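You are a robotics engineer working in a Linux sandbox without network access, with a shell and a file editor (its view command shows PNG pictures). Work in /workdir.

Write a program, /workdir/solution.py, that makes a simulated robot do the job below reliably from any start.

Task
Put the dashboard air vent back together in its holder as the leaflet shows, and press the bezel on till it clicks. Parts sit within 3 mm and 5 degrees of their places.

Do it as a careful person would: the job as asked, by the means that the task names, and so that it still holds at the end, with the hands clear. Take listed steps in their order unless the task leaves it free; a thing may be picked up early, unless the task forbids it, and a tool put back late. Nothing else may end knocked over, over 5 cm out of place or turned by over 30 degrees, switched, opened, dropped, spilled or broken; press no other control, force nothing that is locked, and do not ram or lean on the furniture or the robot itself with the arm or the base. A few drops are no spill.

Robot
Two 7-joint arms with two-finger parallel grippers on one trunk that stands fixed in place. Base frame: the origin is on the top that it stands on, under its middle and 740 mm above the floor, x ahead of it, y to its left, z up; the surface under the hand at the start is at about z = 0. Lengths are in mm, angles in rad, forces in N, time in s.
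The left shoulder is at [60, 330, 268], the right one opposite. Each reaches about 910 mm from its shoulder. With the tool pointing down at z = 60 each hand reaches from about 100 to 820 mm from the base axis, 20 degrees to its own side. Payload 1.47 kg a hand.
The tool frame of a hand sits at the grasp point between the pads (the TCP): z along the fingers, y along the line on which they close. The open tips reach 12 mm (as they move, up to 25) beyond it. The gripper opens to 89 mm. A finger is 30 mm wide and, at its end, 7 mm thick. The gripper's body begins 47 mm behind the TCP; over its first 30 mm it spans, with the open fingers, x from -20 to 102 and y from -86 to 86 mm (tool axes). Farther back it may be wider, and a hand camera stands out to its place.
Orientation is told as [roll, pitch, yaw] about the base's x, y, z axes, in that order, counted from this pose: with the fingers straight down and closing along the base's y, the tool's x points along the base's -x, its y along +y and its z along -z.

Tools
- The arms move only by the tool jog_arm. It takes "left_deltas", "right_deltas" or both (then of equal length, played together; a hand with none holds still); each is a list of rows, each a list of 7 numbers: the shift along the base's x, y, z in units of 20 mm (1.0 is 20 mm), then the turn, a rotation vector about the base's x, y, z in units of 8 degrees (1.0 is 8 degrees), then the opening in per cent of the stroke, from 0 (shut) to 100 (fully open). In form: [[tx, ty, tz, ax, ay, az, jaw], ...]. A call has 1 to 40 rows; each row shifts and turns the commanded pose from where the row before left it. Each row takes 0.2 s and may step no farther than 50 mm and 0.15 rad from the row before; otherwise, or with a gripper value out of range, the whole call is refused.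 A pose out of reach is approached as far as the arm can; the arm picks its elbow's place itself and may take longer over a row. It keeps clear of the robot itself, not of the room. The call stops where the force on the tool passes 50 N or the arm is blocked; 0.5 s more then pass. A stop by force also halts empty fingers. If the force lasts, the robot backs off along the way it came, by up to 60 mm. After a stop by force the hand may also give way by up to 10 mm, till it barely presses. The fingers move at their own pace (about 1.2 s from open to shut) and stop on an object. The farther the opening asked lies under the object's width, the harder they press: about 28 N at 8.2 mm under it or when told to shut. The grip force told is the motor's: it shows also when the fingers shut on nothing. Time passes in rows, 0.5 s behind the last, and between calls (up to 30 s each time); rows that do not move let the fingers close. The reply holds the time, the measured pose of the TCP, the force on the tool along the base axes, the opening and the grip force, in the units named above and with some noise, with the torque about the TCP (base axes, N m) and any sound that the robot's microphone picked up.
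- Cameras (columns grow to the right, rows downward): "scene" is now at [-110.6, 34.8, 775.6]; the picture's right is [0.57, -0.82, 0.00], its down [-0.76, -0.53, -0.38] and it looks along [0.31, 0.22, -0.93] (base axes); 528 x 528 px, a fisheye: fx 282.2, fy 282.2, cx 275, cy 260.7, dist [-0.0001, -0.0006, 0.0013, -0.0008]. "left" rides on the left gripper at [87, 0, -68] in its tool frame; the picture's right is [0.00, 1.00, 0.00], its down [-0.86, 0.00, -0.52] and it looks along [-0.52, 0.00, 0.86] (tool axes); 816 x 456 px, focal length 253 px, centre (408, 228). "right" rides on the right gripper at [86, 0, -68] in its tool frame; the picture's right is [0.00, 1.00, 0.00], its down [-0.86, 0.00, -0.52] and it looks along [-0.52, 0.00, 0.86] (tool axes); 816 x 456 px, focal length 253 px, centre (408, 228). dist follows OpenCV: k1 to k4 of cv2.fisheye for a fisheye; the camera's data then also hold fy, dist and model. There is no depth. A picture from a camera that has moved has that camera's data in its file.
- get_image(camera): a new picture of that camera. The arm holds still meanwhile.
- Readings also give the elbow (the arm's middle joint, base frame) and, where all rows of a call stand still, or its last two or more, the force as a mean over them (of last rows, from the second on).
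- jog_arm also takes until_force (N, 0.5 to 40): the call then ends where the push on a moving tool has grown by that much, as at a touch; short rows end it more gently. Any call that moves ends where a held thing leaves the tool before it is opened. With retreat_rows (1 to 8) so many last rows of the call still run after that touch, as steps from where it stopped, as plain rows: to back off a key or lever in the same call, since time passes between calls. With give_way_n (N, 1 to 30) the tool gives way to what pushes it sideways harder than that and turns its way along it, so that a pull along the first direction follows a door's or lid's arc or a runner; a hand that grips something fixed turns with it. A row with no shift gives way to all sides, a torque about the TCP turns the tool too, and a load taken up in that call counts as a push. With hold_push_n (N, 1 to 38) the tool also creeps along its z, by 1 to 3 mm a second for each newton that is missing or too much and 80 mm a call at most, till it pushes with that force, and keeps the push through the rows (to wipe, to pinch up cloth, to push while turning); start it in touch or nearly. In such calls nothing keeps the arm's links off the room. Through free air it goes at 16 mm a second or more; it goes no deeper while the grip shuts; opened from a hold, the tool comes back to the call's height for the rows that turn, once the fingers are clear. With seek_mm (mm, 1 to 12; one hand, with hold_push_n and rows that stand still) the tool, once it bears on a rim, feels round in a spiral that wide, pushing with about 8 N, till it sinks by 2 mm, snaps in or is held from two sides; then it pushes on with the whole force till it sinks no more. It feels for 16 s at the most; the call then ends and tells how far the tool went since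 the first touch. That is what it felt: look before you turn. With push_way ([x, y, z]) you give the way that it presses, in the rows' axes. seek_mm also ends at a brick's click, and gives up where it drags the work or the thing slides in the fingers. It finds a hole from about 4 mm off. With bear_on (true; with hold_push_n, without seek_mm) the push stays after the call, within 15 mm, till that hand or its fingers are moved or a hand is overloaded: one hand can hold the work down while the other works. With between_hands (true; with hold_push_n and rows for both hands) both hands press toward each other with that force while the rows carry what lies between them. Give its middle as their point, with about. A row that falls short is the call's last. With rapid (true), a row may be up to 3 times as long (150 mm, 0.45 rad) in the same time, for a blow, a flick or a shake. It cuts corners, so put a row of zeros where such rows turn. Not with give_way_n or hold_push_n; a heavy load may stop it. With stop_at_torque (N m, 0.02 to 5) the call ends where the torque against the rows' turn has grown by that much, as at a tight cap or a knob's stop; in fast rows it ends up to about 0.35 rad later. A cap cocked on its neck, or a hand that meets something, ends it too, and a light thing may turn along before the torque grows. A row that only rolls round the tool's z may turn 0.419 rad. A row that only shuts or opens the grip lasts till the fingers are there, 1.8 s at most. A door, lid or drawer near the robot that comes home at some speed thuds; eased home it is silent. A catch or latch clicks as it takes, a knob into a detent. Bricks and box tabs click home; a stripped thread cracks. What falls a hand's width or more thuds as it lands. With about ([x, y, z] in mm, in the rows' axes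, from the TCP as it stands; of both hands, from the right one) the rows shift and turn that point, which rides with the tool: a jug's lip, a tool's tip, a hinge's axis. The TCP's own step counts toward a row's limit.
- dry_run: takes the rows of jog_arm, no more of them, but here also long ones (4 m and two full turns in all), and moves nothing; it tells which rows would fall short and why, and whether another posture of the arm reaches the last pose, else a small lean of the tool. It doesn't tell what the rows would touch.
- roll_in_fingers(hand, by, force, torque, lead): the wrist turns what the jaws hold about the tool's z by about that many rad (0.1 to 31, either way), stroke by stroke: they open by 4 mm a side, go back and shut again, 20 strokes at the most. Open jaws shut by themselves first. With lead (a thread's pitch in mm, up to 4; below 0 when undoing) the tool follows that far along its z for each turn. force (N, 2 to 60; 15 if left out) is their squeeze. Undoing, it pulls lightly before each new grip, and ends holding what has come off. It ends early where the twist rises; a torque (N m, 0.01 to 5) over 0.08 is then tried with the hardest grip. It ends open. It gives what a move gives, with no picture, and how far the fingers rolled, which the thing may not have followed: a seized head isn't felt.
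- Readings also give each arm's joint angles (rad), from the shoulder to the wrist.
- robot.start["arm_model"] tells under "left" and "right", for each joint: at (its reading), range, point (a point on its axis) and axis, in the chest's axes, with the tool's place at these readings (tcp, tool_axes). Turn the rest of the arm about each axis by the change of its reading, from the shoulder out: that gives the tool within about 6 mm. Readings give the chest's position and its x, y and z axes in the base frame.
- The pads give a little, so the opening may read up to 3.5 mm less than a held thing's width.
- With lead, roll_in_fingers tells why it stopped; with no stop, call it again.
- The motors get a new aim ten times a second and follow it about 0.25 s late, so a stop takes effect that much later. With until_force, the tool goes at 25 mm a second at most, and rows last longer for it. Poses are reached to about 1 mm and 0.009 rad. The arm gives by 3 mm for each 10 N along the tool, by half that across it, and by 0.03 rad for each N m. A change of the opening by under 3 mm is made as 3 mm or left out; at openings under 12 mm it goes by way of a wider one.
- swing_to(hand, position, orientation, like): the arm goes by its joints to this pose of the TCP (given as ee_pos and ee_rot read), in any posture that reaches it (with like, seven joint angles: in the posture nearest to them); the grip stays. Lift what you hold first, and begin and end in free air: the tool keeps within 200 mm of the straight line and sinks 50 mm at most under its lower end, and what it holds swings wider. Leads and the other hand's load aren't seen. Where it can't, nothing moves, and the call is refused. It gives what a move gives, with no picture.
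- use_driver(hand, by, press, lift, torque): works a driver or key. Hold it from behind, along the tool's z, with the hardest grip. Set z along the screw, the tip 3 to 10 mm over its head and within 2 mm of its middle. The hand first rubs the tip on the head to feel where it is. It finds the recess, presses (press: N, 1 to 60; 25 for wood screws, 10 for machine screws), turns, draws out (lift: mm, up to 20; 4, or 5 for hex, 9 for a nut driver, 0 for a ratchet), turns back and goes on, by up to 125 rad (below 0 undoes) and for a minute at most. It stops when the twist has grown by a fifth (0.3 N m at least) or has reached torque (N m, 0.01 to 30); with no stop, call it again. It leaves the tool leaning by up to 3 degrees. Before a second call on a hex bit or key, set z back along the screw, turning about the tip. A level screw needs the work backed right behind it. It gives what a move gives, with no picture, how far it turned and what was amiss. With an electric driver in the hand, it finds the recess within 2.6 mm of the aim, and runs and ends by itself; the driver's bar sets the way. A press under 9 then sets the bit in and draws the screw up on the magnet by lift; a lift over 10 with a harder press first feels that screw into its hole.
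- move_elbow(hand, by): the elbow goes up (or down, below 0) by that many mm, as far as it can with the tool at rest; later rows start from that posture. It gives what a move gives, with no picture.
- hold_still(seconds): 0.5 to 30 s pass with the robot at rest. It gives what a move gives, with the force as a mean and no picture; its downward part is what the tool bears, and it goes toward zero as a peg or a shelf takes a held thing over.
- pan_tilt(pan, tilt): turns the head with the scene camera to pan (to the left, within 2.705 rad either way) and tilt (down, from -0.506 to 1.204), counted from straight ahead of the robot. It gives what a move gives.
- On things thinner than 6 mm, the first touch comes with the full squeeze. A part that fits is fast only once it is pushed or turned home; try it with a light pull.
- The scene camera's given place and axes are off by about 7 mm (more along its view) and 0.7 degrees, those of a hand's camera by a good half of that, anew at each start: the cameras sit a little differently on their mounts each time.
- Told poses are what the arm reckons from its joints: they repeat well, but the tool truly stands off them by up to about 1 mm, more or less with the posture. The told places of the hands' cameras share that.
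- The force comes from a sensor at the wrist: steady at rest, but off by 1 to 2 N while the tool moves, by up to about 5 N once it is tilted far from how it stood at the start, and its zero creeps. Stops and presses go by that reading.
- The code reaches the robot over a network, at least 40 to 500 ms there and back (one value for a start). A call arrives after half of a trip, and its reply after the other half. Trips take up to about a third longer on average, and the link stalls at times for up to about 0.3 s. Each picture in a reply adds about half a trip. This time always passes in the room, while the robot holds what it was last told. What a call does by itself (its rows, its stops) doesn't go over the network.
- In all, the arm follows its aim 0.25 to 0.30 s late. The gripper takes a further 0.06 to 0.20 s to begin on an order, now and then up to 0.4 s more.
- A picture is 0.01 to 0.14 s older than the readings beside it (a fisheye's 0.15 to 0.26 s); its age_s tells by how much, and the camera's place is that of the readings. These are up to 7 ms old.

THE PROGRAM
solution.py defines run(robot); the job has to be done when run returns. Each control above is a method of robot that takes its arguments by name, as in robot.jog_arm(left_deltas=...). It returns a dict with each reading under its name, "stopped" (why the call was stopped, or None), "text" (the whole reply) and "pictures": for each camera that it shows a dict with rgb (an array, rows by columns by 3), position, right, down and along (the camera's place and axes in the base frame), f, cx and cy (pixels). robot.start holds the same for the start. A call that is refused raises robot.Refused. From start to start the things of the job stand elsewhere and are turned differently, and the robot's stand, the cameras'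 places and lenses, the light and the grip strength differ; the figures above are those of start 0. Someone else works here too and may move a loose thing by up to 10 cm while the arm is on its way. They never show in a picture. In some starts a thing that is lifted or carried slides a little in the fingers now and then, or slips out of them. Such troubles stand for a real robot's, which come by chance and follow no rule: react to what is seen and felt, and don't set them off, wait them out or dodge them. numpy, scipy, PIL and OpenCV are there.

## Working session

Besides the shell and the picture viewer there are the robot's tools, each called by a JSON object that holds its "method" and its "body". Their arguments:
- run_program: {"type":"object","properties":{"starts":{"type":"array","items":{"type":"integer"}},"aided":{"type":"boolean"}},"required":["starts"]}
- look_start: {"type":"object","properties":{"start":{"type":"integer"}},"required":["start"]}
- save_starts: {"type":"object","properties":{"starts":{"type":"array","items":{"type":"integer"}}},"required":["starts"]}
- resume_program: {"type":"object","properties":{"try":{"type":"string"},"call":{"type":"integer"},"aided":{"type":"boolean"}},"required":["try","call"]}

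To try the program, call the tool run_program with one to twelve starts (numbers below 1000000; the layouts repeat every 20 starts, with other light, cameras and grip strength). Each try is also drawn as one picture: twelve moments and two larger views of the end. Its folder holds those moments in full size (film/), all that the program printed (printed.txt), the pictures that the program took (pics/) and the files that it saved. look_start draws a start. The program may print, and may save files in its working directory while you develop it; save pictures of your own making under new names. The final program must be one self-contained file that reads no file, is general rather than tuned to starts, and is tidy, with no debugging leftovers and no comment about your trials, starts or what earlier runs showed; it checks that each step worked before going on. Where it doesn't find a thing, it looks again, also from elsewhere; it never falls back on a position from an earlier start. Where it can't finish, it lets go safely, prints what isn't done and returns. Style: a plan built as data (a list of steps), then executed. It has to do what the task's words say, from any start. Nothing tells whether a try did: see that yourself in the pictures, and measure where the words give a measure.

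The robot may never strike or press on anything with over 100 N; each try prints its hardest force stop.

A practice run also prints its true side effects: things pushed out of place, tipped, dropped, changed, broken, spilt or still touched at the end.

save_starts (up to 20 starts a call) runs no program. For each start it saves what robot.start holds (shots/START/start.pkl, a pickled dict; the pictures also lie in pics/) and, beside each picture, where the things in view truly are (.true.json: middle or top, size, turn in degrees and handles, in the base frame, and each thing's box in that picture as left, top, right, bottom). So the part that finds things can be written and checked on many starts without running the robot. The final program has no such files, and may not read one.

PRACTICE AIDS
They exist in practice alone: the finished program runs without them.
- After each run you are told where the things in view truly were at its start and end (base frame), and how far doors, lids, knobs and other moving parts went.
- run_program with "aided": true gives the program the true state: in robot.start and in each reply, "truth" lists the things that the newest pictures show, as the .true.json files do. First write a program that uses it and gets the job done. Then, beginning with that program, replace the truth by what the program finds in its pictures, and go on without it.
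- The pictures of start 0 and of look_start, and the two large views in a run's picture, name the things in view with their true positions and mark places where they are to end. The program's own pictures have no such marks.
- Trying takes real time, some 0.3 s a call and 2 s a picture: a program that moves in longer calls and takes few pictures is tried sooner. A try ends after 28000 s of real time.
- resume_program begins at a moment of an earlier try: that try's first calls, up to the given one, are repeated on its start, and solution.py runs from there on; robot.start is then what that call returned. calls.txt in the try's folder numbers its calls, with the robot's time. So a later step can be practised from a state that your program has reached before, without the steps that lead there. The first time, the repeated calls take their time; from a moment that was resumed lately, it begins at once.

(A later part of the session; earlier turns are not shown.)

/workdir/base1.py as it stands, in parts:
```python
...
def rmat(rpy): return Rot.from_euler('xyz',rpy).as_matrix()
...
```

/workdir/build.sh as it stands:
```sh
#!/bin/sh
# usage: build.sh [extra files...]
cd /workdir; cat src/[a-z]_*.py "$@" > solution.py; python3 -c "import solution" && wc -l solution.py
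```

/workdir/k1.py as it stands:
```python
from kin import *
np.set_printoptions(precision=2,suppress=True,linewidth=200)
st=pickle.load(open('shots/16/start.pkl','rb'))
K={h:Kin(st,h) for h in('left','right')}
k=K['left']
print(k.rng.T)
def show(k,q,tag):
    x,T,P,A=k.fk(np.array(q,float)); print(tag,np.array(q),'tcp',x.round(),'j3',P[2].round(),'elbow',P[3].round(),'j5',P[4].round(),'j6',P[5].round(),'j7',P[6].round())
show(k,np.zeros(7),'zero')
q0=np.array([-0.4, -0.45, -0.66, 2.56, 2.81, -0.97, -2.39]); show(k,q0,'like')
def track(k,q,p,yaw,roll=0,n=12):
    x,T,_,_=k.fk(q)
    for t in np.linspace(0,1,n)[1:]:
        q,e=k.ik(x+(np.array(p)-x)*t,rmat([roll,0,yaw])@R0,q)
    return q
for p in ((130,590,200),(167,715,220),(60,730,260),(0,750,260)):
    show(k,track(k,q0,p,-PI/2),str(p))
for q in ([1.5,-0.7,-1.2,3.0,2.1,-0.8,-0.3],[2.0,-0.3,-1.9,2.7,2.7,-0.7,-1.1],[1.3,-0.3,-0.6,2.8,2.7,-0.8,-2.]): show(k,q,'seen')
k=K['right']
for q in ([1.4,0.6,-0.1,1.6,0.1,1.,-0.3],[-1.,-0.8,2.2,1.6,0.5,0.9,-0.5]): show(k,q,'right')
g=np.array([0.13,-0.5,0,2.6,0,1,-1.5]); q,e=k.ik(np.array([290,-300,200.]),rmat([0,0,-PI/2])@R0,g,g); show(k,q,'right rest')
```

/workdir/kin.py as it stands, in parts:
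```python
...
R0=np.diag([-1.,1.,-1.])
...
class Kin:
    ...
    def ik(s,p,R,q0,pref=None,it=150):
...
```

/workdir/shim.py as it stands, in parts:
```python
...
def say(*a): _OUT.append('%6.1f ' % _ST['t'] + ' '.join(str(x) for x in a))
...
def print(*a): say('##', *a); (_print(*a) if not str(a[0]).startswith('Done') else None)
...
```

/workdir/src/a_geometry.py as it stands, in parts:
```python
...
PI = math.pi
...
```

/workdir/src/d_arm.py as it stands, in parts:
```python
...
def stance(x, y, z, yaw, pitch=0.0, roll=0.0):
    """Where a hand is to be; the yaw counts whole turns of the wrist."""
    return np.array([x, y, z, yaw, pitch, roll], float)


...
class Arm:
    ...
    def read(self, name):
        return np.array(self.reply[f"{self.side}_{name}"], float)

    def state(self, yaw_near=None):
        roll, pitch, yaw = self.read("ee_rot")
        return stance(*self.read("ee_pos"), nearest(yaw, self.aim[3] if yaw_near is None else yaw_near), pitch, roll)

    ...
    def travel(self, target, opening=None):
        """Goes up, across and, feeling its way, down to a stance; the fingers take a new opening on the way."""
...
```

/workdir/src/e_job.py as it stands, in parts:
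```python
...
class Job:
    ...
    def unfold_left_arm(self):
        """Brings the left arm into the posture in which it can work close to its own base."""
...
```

```bash
cd /workdir && cat > k3.py <<'EOF'
from k1 import *
print()
k=K['left']
p,yaw=(167,715,220),-0.8
q=np.array([-1.77,0.32,0.6,1.72,2.95,-1.16,-1.92])
for q5 in (2.9,2.8,2.7,2.6,2.45,2.3):
    for i in range(30):
        q,e=k.ik(np.array(p,float),rmat([0,0,yaw])@R0,q,np.r_[q[:4],q5,q[5:]],60)
    show(k,q,'%s %.4f'%(p,e))
    q2=q.copy(); q2[0]+=PI; q2[1]*=-1; q2[2]-=PI; print('   twin',q2)
    qq=q2 if abs(q2[2])<3 else q
    for pp,yy in (((250,380,200),-PI/2),((200,350,135),-PI/2),((200,350,40),-PI/2)):
        qq=track(k,qq,pp,yy,n=30); show(k,qq,'        ')
EOF
python3 k3.py | tail -30
```

```text
(167, 715, 220) 0.0000 [-1.85  0.34  0.71  1.72  2.9  -1.17 -1.88] tcp [167. 715. 220.] j3 [ 33. 424. 544.] elbow [ 56. 470. 531.] j5 [203. 782. 467.] j6 [203. 782. 467.] j7 [167. 715. 370.]
   twin [ 1.29 -0.34 -2.43  1.72  2.9  -1.17 -1.88]
         [ 2.82  0.38 -3.03  2.49  3.03 -1.03 -1.86] tcp [248. 403. 204.] j3 [-42. 296. 541.] elbow [  6. 306. 560.] j5 [329. 384. 449.] j6 [329. 384. 449.] j7 [252. 384. 353.]
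         [ 2.96  0.48 -3.03  2.77  3.03 -0.85 -1.74] tcp [202. 374. 139.] j3 [-73. 306. 528.] elbow [-26. 308. 552.] j5 [280. 343. 384.] j6 [280. 343. 384.] j7 [203. 355. 288.]
         [ 2.93  0.16 -3.03  2.87  3.03 -0.43 -1.74] tcp [201. 367.  41.] j3 [ 14. 320. 557.] elbow [ 66. 325. 566.] j5 [278. 352. 287.] j6 [278. 352. 287.] j7 [202. 358. 191.]
(167, 715, 220) 0.0000 [-2.    0.4   0.93  1.73  2.8  -1.19 -1.78] tcp [167. 715. 220.] j3 [ 13. 433. 538.] elbow [ 39. 477. 526.] j5 [209. 778. 467.] j6 [209. 778. 467.] j7 [167. 715. 370.]
   twin [ 1.14 -0.4  -2.21  1.73  2.8  -1.19 -1.78]
         [ 2.82  0.38 -3.03  2.49  3.03 -1.03 -1.86] tcp [248. 403. 204.] j3 [-42. 296. 541.] elbow [  6. 306. 560.] j5 [329. 384. 449.] j6 [329. 384. 449.] j7 [252. 384. 353.]
         [ 2.96  0.48 -3.03  2.77  3.03 -0.85 -1.74] tcp [202. 374. 139.] j3 [-73. 306. 528.] elbow [-26. 308. 552.] j5 [280. 343. 384.] j6 [280. 343. 384.] j7 [203. 355. 288.]
         [ 2.93  0.16 -3.03  2.87  3.03 -0.43 -1.74] tcp [201. 367.  41.] j3 [ 14. 320. 557.] elbow [ 66. 325. 566.] j5 [278. 352. 287.] j6 [278. 352. 287.] j7 [202. 358. 191.]
(167, 715, 220) 0.0000 [-2.11  0.46  1.1   1.74  2.7  -1.22 -1.69] tcp [167. 715. 220.] j3 [ -7. 443. 530.] elbow [ 22. 485. 519.] j5 [215. 774. 467.] j6 [215. 774. 467.] j7 [167. 715. 370.]
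   twin [ 1.03 -0.46 -2.04  1.74  2.7  -1.22 -1.69]
         [ 0.28 -0.42 -0.39  2.51  2.96 -1.04 -1.56] tcp [250. 380. 200.] j3 [-56. 363. 535.] elbow [ -8. 370. 555.] j5 [326. 379. 447.] j6 [326. 379. 447.] j7 [250. 380. 350.]
         [ 0.26 -0.51 -0.27  2.79  2.97 -0.86 -1.43] tcp [200. 350. 135.] j3 [-79. 368. 523.] elbow [-32. 370. 548.] j5 [275. 339. 382.] j6 [275. 339. 382.] j7 [200. 350. 285.]
         [ 0.3  -0.18 -0.37  2.88  2.99 -0.43 -1.49] tcp [200. 350.  40.] j3 [ 10. 346. 556.] elbow [ 62. 349. 565.] j5 [276. 344. 287.] j6 [276. 344. 287.] j7 [200. 350. 190.]
(167, 715, 220) 0.0000 [-2.18  0.54  1.25  1.75  2.6  -1.25 -1.59] tcp [167. 715. 220.] j3 [-26. 454. 519.] elbow [  6. 494. 511.] j5 [220. 769. 467.] j6 [220. 769. 467.] j7 [167. 715. 370.]
   twin [ 0.96 -0.54 -1.89  1.75  2.6  -1.25 -1.59]
         [ 0.42 -0.45 -0.49  2.51  2.9  -1.05 -1.47] tcp [250. 380. 200.] j3 [-57. 383. 531.] elbow [ -9. 388. 552.] j5 [326. 372. 447.] j6 [326. 372. 447.] j7 [250. 380. 350.]
         [ 0.4  -0.54 -0.36  2.79  2.91 -0.87 -1.33] tcp [200. 350. 135.] j3 [-78. 388. 520.] elbow [-32. 389. 545.] j5 [274. 332. 382.] j6 [274. 332. 382.] j7 [200. 350. 285.]
         [ 0.46 -0.19 -0.49  2.88  2.93 -0.44 -1.4 ] tcp [200. 350.  40.] j3 [  9. 355. 556.] elbow [ 61. 357. 565.] j5 [275. 337. 287.] j6 [275. 337. 287.] j7 [200. 350. 190.]
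(167, 715, 220) 0.0000 [-2.24  0.68  1.43  1.77  2.45 -1.33 -1.46] tcp [167. 715. 220.] j3 [-54. 473. 497.] elbow [-17. 510. 492.] j5 [227. 761. 467.] j6 [227. 761. 467.] j7 [167. 715. 370.]
   twin [ 0.9  -0.68 -1.72  1.77  2.45 -1.33 -1.46]
         [ 0.64 -0.52 -0.62  2.52  2.81 -1.08 -1.32] tcp [250. 380. 200.] j3 [-57. 417. 522.] elbow [ -9. 419. 544.] j5 [324. 361. 447.] j6 [324. 361. 447.] j7 [250. 380. 350.]
         [ 0.6  -0.59 -0.48  2.8   2.81 -0.9  -1.17] tcp [200. 350. 135.] j3 [-74. 421. 512.] elbow [-29. 419. 538.] j5 [270. 320. 382.] j6 [270. 320. 382.] j7 [200. 350. 285.]
         [ 0.69 -0.23 -0.66  2.89  2.81 -0.45 -1.24] tcp [200. 350.  40.] j3 [  8. 372. 553.] elbow [ 60. 372. 563.] j5 [272. 325. 287.] j6 [272. 325. 287.] j7 [200. 350. 190.]
(167, 715, 220) 0.0000 [-2.27  0.83  1.58  1.8   2.3  -1.42 -1.33] tcp [167. 715. 220.] j3 [-78. 496. 466.] elbow [-38. 529. 466.] j5 [233. 753. 467.] j6 [233. 753. 467.] j7 [167. 715. 370.]
   twin [ 0.88 -0.83 -1.57  1.8   2.3  -1.42 -1.33]
         [ 0.84 -0.61 -0.73  2.54  2.7  -1.13 -1.16] tcp [250. 380. 200.] j3 [-52. 456. 508.] elbow [ -5. 456. 530.] j5 [320. 349. 447.] j6 [320. 349. 447.] j7 [250. 380. 350.]
         [ 0.79 -0.66 -0.59  2.82  2.71 -0.94 -1.  ] tcp [200. 350. 135.] j3 [-67. 457. 500.] elbow [-22. 453. 527.] j5 [264. 309. 382.] j6 [264. 309. 382.] j7 [200. 350. 285.]
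         [ 0.91 -0.29 -0.82  2.91  2.66 -0.48 -1.03] tcp [200. 350.  40.] j3 [  8. 397. 549.] elbow [ 59. 393. 559.] j5 [265. 311. 287.] j6 [265. 311. 287.] j7 [200. 350. 190.]
```

```bash
cd /workdir && cat > k4.py <<'EOF'
from k1 import *
print()
k=K['left']
p,yaw=(170,580,200),-PI/2
q=track(k,q0,p,yaw)
for q5 in (2.85,2.75,2.6,2.45,2.3,2.15):
    for i in range(30):
        q,e=k.ik(np.array(p,float),rmat([0,0,yaw])@R0,q,np.r_[q[:4],q5,q[5:]],60)
    show(k,q,'%s %.4f'%(p,e))
EOF
python3 k4.py | tail -6
cat > exp_reach.py <<'EOF'


def _run(robot):
    job = Job(robot); job.unfold_left_arm()
    L, R = job.arms['left'], job.arms['right']
    def why(arm, *stances):
        way = [arm.aim, *stances]
        rows = [row for a, b in zip(way, way[1:]) for row in arm.rows(a, b, 60)]
        t = robot._r.dry_run(**{f"{arm.side}_deltas": rows})["text"]
        return '.' if 'every row' in t else 'B' if "robot's body" in t else 'O' if 'other arm' in t else 'x', t
    park = stance(170, 580, 200, -PI / 2)
    R.travel(R.rest); say('right q', R.read('joint angles'))
    for like in LIKES:
        L.travel(park)
        L.reply = robot.swing_to(hand='left', position=park[:3].tolist(), orientation=[0, 0, park[3]], like=like); L.aim = L.state(park[3])
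        say('LIKE', like, 'got', L.read('joint angles'), L.read('elbow'), L.reply['text'][:100].replace('\n', ' '))
        R.travel(stance(230, 0, 150, -PI / 2))
        for x, y in ((189, 264), (211, 264), (200, 250), (200, 300)):
            say(' right', x, y, [''.join(why(R, stance(x - 22 * roll * -math.sin(yaw), y - 22 * roll * math.cos(yaw), 148, yaw, 0, roll), stance(x, y, 95, yaw, 0, roll))[0] for roll in (-0.26, 0, 0.26)) for yaw in np.radians((-30, -90, -135, -180, -225, -270))])
        R.travel(R.rest)
        L.travel(stance(250, 380, 200, -PI / 2)); say(' at lookout', L.read('joint angles'), L.read('elbow'))
        for y in (280, 330, 380, 450):
            say(' left y', y, ['%d:' % x + ''.join(why(L, stance(x, y, 135, yaw), stance(x, y, 40, yaw))[0] for yaw in np.radians((-180, -135, -110, -90, -70, -45, 0, 45))) for x in ((150, 175, 200, 225) if y < 400 else (120, 150, 175))])
        for x, y in ((200, 317), (200, 296), (200, 254)):
            say(' left seat', x, y, [''.join(why(L, stance(x, y, 148, yaw, 0, roll), stance(x, y, 95, yaw, 0, roll))[0] for roll in (-0.26, 0, 0.26)) for yaw in np.radians((-180, -135, -90, 0))])
    say(why(L, stance(150, 330, 135, -PI))[1])

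LIKES = [[-0.03, -0.39, -0.99, 2.25, 2.75, -1.06, -2.3], [0.3, -0.6, -1.15, 2.27, 2.45, -1.17, -1.9], [0.5, -0.9, -1.2, 2.33, 2.15, -1.4, -1.65]]
EOF
./build.sh shim.py exp_reach.py
```

```text
(170, 580, 200) 0.0000 [ 0.08 -0.28 -1.05  2.27  2.86 -1.04 -2.37] tcp [170. 580. 200.] j3 [-22. 337. 549.] elbow [  7. 380. 557.] j5 [223. 635. 447.] j6 [223. 635. 447.] j7 [170. 580. 350.]
(170, 580, 200) 0.0000 [ 0.23 -0.38 -1.13  2.28  2.75 -1.07 -2.24] tcp [170. 580. 200.] j3 [-46. 355. 540.] elbow [-14. 396. 549.] j5 [230. 627. 447.] j6 [230. 627. 447.] j7 [170. 580. 350.]
(170, 580, 200) 0.0000 [ 0.38 -0.53 -1.16  2.3   2.6  -1.14 -2.05] tcp [170. 580. 200.] j3 [-79. 385. 520.] elbow [-44. 423. 531.] j5 [237. 615. 447.] j6 [237. 615. 447.] j7 [170. 580. 350.]
(170, 580, 200) 0.0000 [ 0.5  -0.71 -1.16  2.33  2.45 -1.24 -1.86] tcp [170. 580. 200.] j3 [-109.  422.  489.] elbow [-72. 457. 503.] j5 [243. 602. 447.] j6 [243. 602. 447.] j7 [170. 580. 350.]
(170, 580, 200) 0.0000 [ 0.62 -0.93 -1.14  2.36  2.3  -1.38 -1.66] tcp [170. 580. 200.] j3 [-132.  467.  442.] elbow [-94. 498. 460.] j5 [246. 587. 447.] j6 [246. 587. 447.] j7 [170. 580. 350.]
(170, 580, 200) 0.0000 [ 0.76 -1.21 -1.09  2.4   2.16 -1.6  -1.46] tcp [170. 580. 200.] j3 [-139.  518.  372.] elbow [-101.  546.  395.] j5 [245. 571. 447.] j6 [245. 571. 447.] j7 [170. 580. 350.]
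1063 solution.py
```

{"method": "run_program", "body": {"starts": [16], "aided": true}}

```text
start 16: the program ran to its end; ended at 95 s after 704 calls; force stops 0; side effects: none; picture: runs/017_start16/film.png
truly, at the start (base frame, mm): silver slat middle [155.0, 532.0, 15.0], turned -90.0 degrees; silver slat middle [200.0, 532.0, 15.0], turned -90.0 degrees; silver slat middle [245.0, 532.0, 15.0], turned -90.0 degrees; silver slat middle [155.0, 448.0, 15.0], turned -90.0 degrees; silver slat middle [200.0, 448.0, 15.0], turned -90.0 degrees; silver slat middle [245.0, 448.0, 15.0], turned -90.0 degrees; white vane middle [138.0, -18.0, 15.0], turned -67.0 degrees; white vane middle [175.0, -2.0, 15.0], turned -67.0 degrees; red thumb wheel middle [204.0, -118.0, 22.0], turned -67.0 degrees; black bezel middle [256.0, -5.0, 11.0], turned -67.0 degrees; air vent leaflet middle [512.0, 170.0, 133.0], turned -87.0 degrees; garage door section middle [777.0, 139.0, 427.0], turned to -0.0 degrees (shut 0.0, open 95.0); grey parts tray middle [214.0, -23.0, 7.0], turned -67.0 degrees; vent housing middle [200.0, 250.0, 51.0], turned -90.0 degrees
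truly, at the end (base frame, mm): silver slat middle [155.0, 532.0, 15.0], turned -90.0 degrees; silver slat middle [200.0, 532.0, 15.0], turned -90.0 degrees; silver slat middle [245.0, 532.0, 15.0], turned -90.0 degrees; silver slat middle [155.0, 448.0, 15.0], turned -90.0 degrees; silver slat middle [200.0, 448.0, 15.0], turned -90.0 degrees; silver slat middle [245.0, 448.0, 15.0], turned -90.0 degrees; white vane middle [138.0, -18.0, 15.0], turned -67.0 degrees; white vane middle [175.0, -2.0, 15.0], turned -67.0 degrees; red thumb wheel middle [204.0, -118.0, 22.0], turned -67.0 degrees; black bezel middle [256.0, -5.0, 11.0], turned -67.0 degrees; vent housing middle [200.0, 250.0, 51.0], turned -90.0 degrees; blue parts tray middle [200.0, 490.0, 6.0], turned -90.0 degrees; vent holder middle [200.0, 250.0, 19.0], turned -90.0 degrees; teal towel middle [453.0, -295.0, 20.0], its own corners [[473.0, -291.0, 1.0], [523.0, -354.0, 1.0], [467.0, -334.0, 51.0], [386.0, -200.0, 1.0]], 29% lying open; grey parts tray middle [214.0, -23.0, 7.0], turned -67.0 degrees; air vent leaflet middle [512.0, 170.0, 133.0], turned -87.0 degrees
truly, parts that move: garage door section turns from 0 (shut) to 95 (open) degrees: -0 at the start, -0 to -0 on the way, -0 at the end
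```

```bash
cd /workdir; cut -c8-400 runs/017_start16/out.txt
```

```text
right q [ 0.2 -0.9 -0.1  2.8 -0.1  1.2 -1.4]
LIKE [-0.03, -0.39, -0.99, 2.25, 2.75, -1.06, -2.3] got [ 0.1 -0.3 -1.   2.3  2.9 -1.  -2.4] [  8.  380.1 557.1] time_s: 12.9 left_ee_pos: [170.1, 580.2, 199.8] left_ee_rot: [0.0, 0.0, -1.571] left_wrist_force: [0
 right 189 264 ['OOO', '..O', '.OO', '...', 'O..', 'O..']
 right 211 264 ['OOO', '..O', '...', '...', '...', '...']
 right 200 250 ['OOO', '..O', '..O', '...', '...', 'O..']
 right 200 300 ['OOO', '.OO', '..O', '..x', '...', 'OO.']
 at lookout [ 0.2 -0.4 -0.3  2.5  3.  -1.  -1.6] [ -7.  361.  555.9]
 left y 280 ['150:BBBBBBBB', '175:BBBBBBBB', '200:.BBB.BBB', '225:......B.']
 left y 330 ['150:BBBBBBBB', '175:BBBBBBBB', '200:..BBB.BB', '225:......BB']
 left y 380 ['150:BBBBBBBB', '175:BB.BBBBB', '200:...BBBBB', '225:......B.']
 left y 450 ['120:B....BBB', '150:.....B.B', '175:.......B']
 left seat 200 317 ['...', '..B', '.BB', 'BBB']
 left seat 200 296 ['...', '..B', '.BB', 'BBB']
 left seat 200 254 ['...', '..B', '...', 'BBB']
LIKE [0.3, -0.6, -1.15, 2.27, 2.45, -1.17, -1.9] got [ 0.5 -0.6 -1.2  2.3  2.5 -1.2 -1.9] [-61.9 442.9 515.1] time_s: 42.3 left_ee_pos: [170.0, 579.9, 200.1] left_ee_rot: [0.0, 0.002, -1.571] left_wrist_force: 
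 right 189 264 ['OOO', '..O', '.OO', '...', '...', '...']
 right 211 264 ['OOO', '...', '...', '...', '...', '...']
 right 200 250 ['OOO', '...', '..O', '...', '...', '...']
 right 200 300 ['OOO', '.OO', '..O', '..x', '...', 'OO.']
 at lookout [ 0.6 -0.5 -0.6  2.5  2.8 -1.1 -1.4] [-10.  411.9 545. ]
 left y 280 ['150:BBBBBBBB', '175:BBBBBBBB', '200:.BBB.BBB', '225:......B.']
 left y 330 ['150:BBBBBBBB', '175:BBBBBBBB', '200:..BBB.BB', '225:......BB']
 left y 380 ['150:BBBBBBBB', '175:BB.BBBBB', '200:...BBBBB', '225:......B.']
 left y 450 ['120:B....BBB', '150:.....B.B', '175:.......B']
 left seat 200 317 ['...', '..B', '.BB', 'BBB']
 left seat 200 296 ['...', '..B', '.BB', 'BBB']
 left seat 200 254 ['...', '..B', '...', 'BBB']
LIKE [0.5, -0.9, -1.2, 2.33, 2.15, -1.4, -1.65] got [ 0.6 -0.9 -1.1  2.4  2.3 -1.4 -1.7] [-92.1 495.2 464. ] time_s: 69.8 left_ee_pos: [170.5, 579.4, 199.7] left_ee_rot: [0.002, 0.001, -1.569] left_wrist_force
 right 189 264 ['OOO', '..O', '.OO', '...', '...', '...']
 right 211 264 ['OOO', '...', '...', '...', '...', '...']
 right 200 250 ['OOO', '...', '..O', '...', '...', '...']
 right 200 300 ['OOO', '.OO', '..O', '..x', '...', 'OO.']
 at lookout [ 0.9 -0.6 -0.7  2.5  2.7 -1.1 -1.1] [ -3.9 458.9 529. ]
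 left y 280 ['150:BBBBBBBB', '175:BBBBBBBB', '200:.BBB.BBB', '225:......B.']
 left y 330 ['150:BBBBBBBB', '175:BBBBBBBB', '200:..BBB.BB', '225:......BB']
 left y 380 ['150:BBBBBBBB', '175:BB.BBBBB', '200:...BBBBB', '225:......B.']
 left y 450 ['120:B....BBB', '150:.....B.B', '175:.......B']
 left seat 200 317 ['...', '..B', '.BB', 'BBB']
 left seat 200 296 ['...', '..B', '.BB', 'BBB']
 left seat 200 254 ['...', '..B', '...', 'BBB']
left hand would fall short: row 8, 9, 10, 11, 12 (row 8: the arm would meet the robot's body; short by 9.0 mm and 0.105 rad; no clear posture reaches the last pose from here; it does with the tool turned by [-0.367, 0.367, 0.0] rad about the base axes)
END [(' slat', [155.0, 532.0, 15.0], 0), (' slat', [200.0, 532.0, 15.0], 0), (' slat', [245.0, 532.0, 15.0], 0), (' slat', [155.0, 448.0, 15.0], 0), (' slat', [200.0, 448.0, 15.0], 0), (' slat', [245.0, 448.0, 15.0], 0), (' vane', [138.0, -18.0, 15.0], 0), (' vane', [175.0, -2.0, 15.0], 0), ('wheel', [204.0, -118.0, 22.0], 5), ('bezel', [256.0, -5.0, 11.0], 0)]
```

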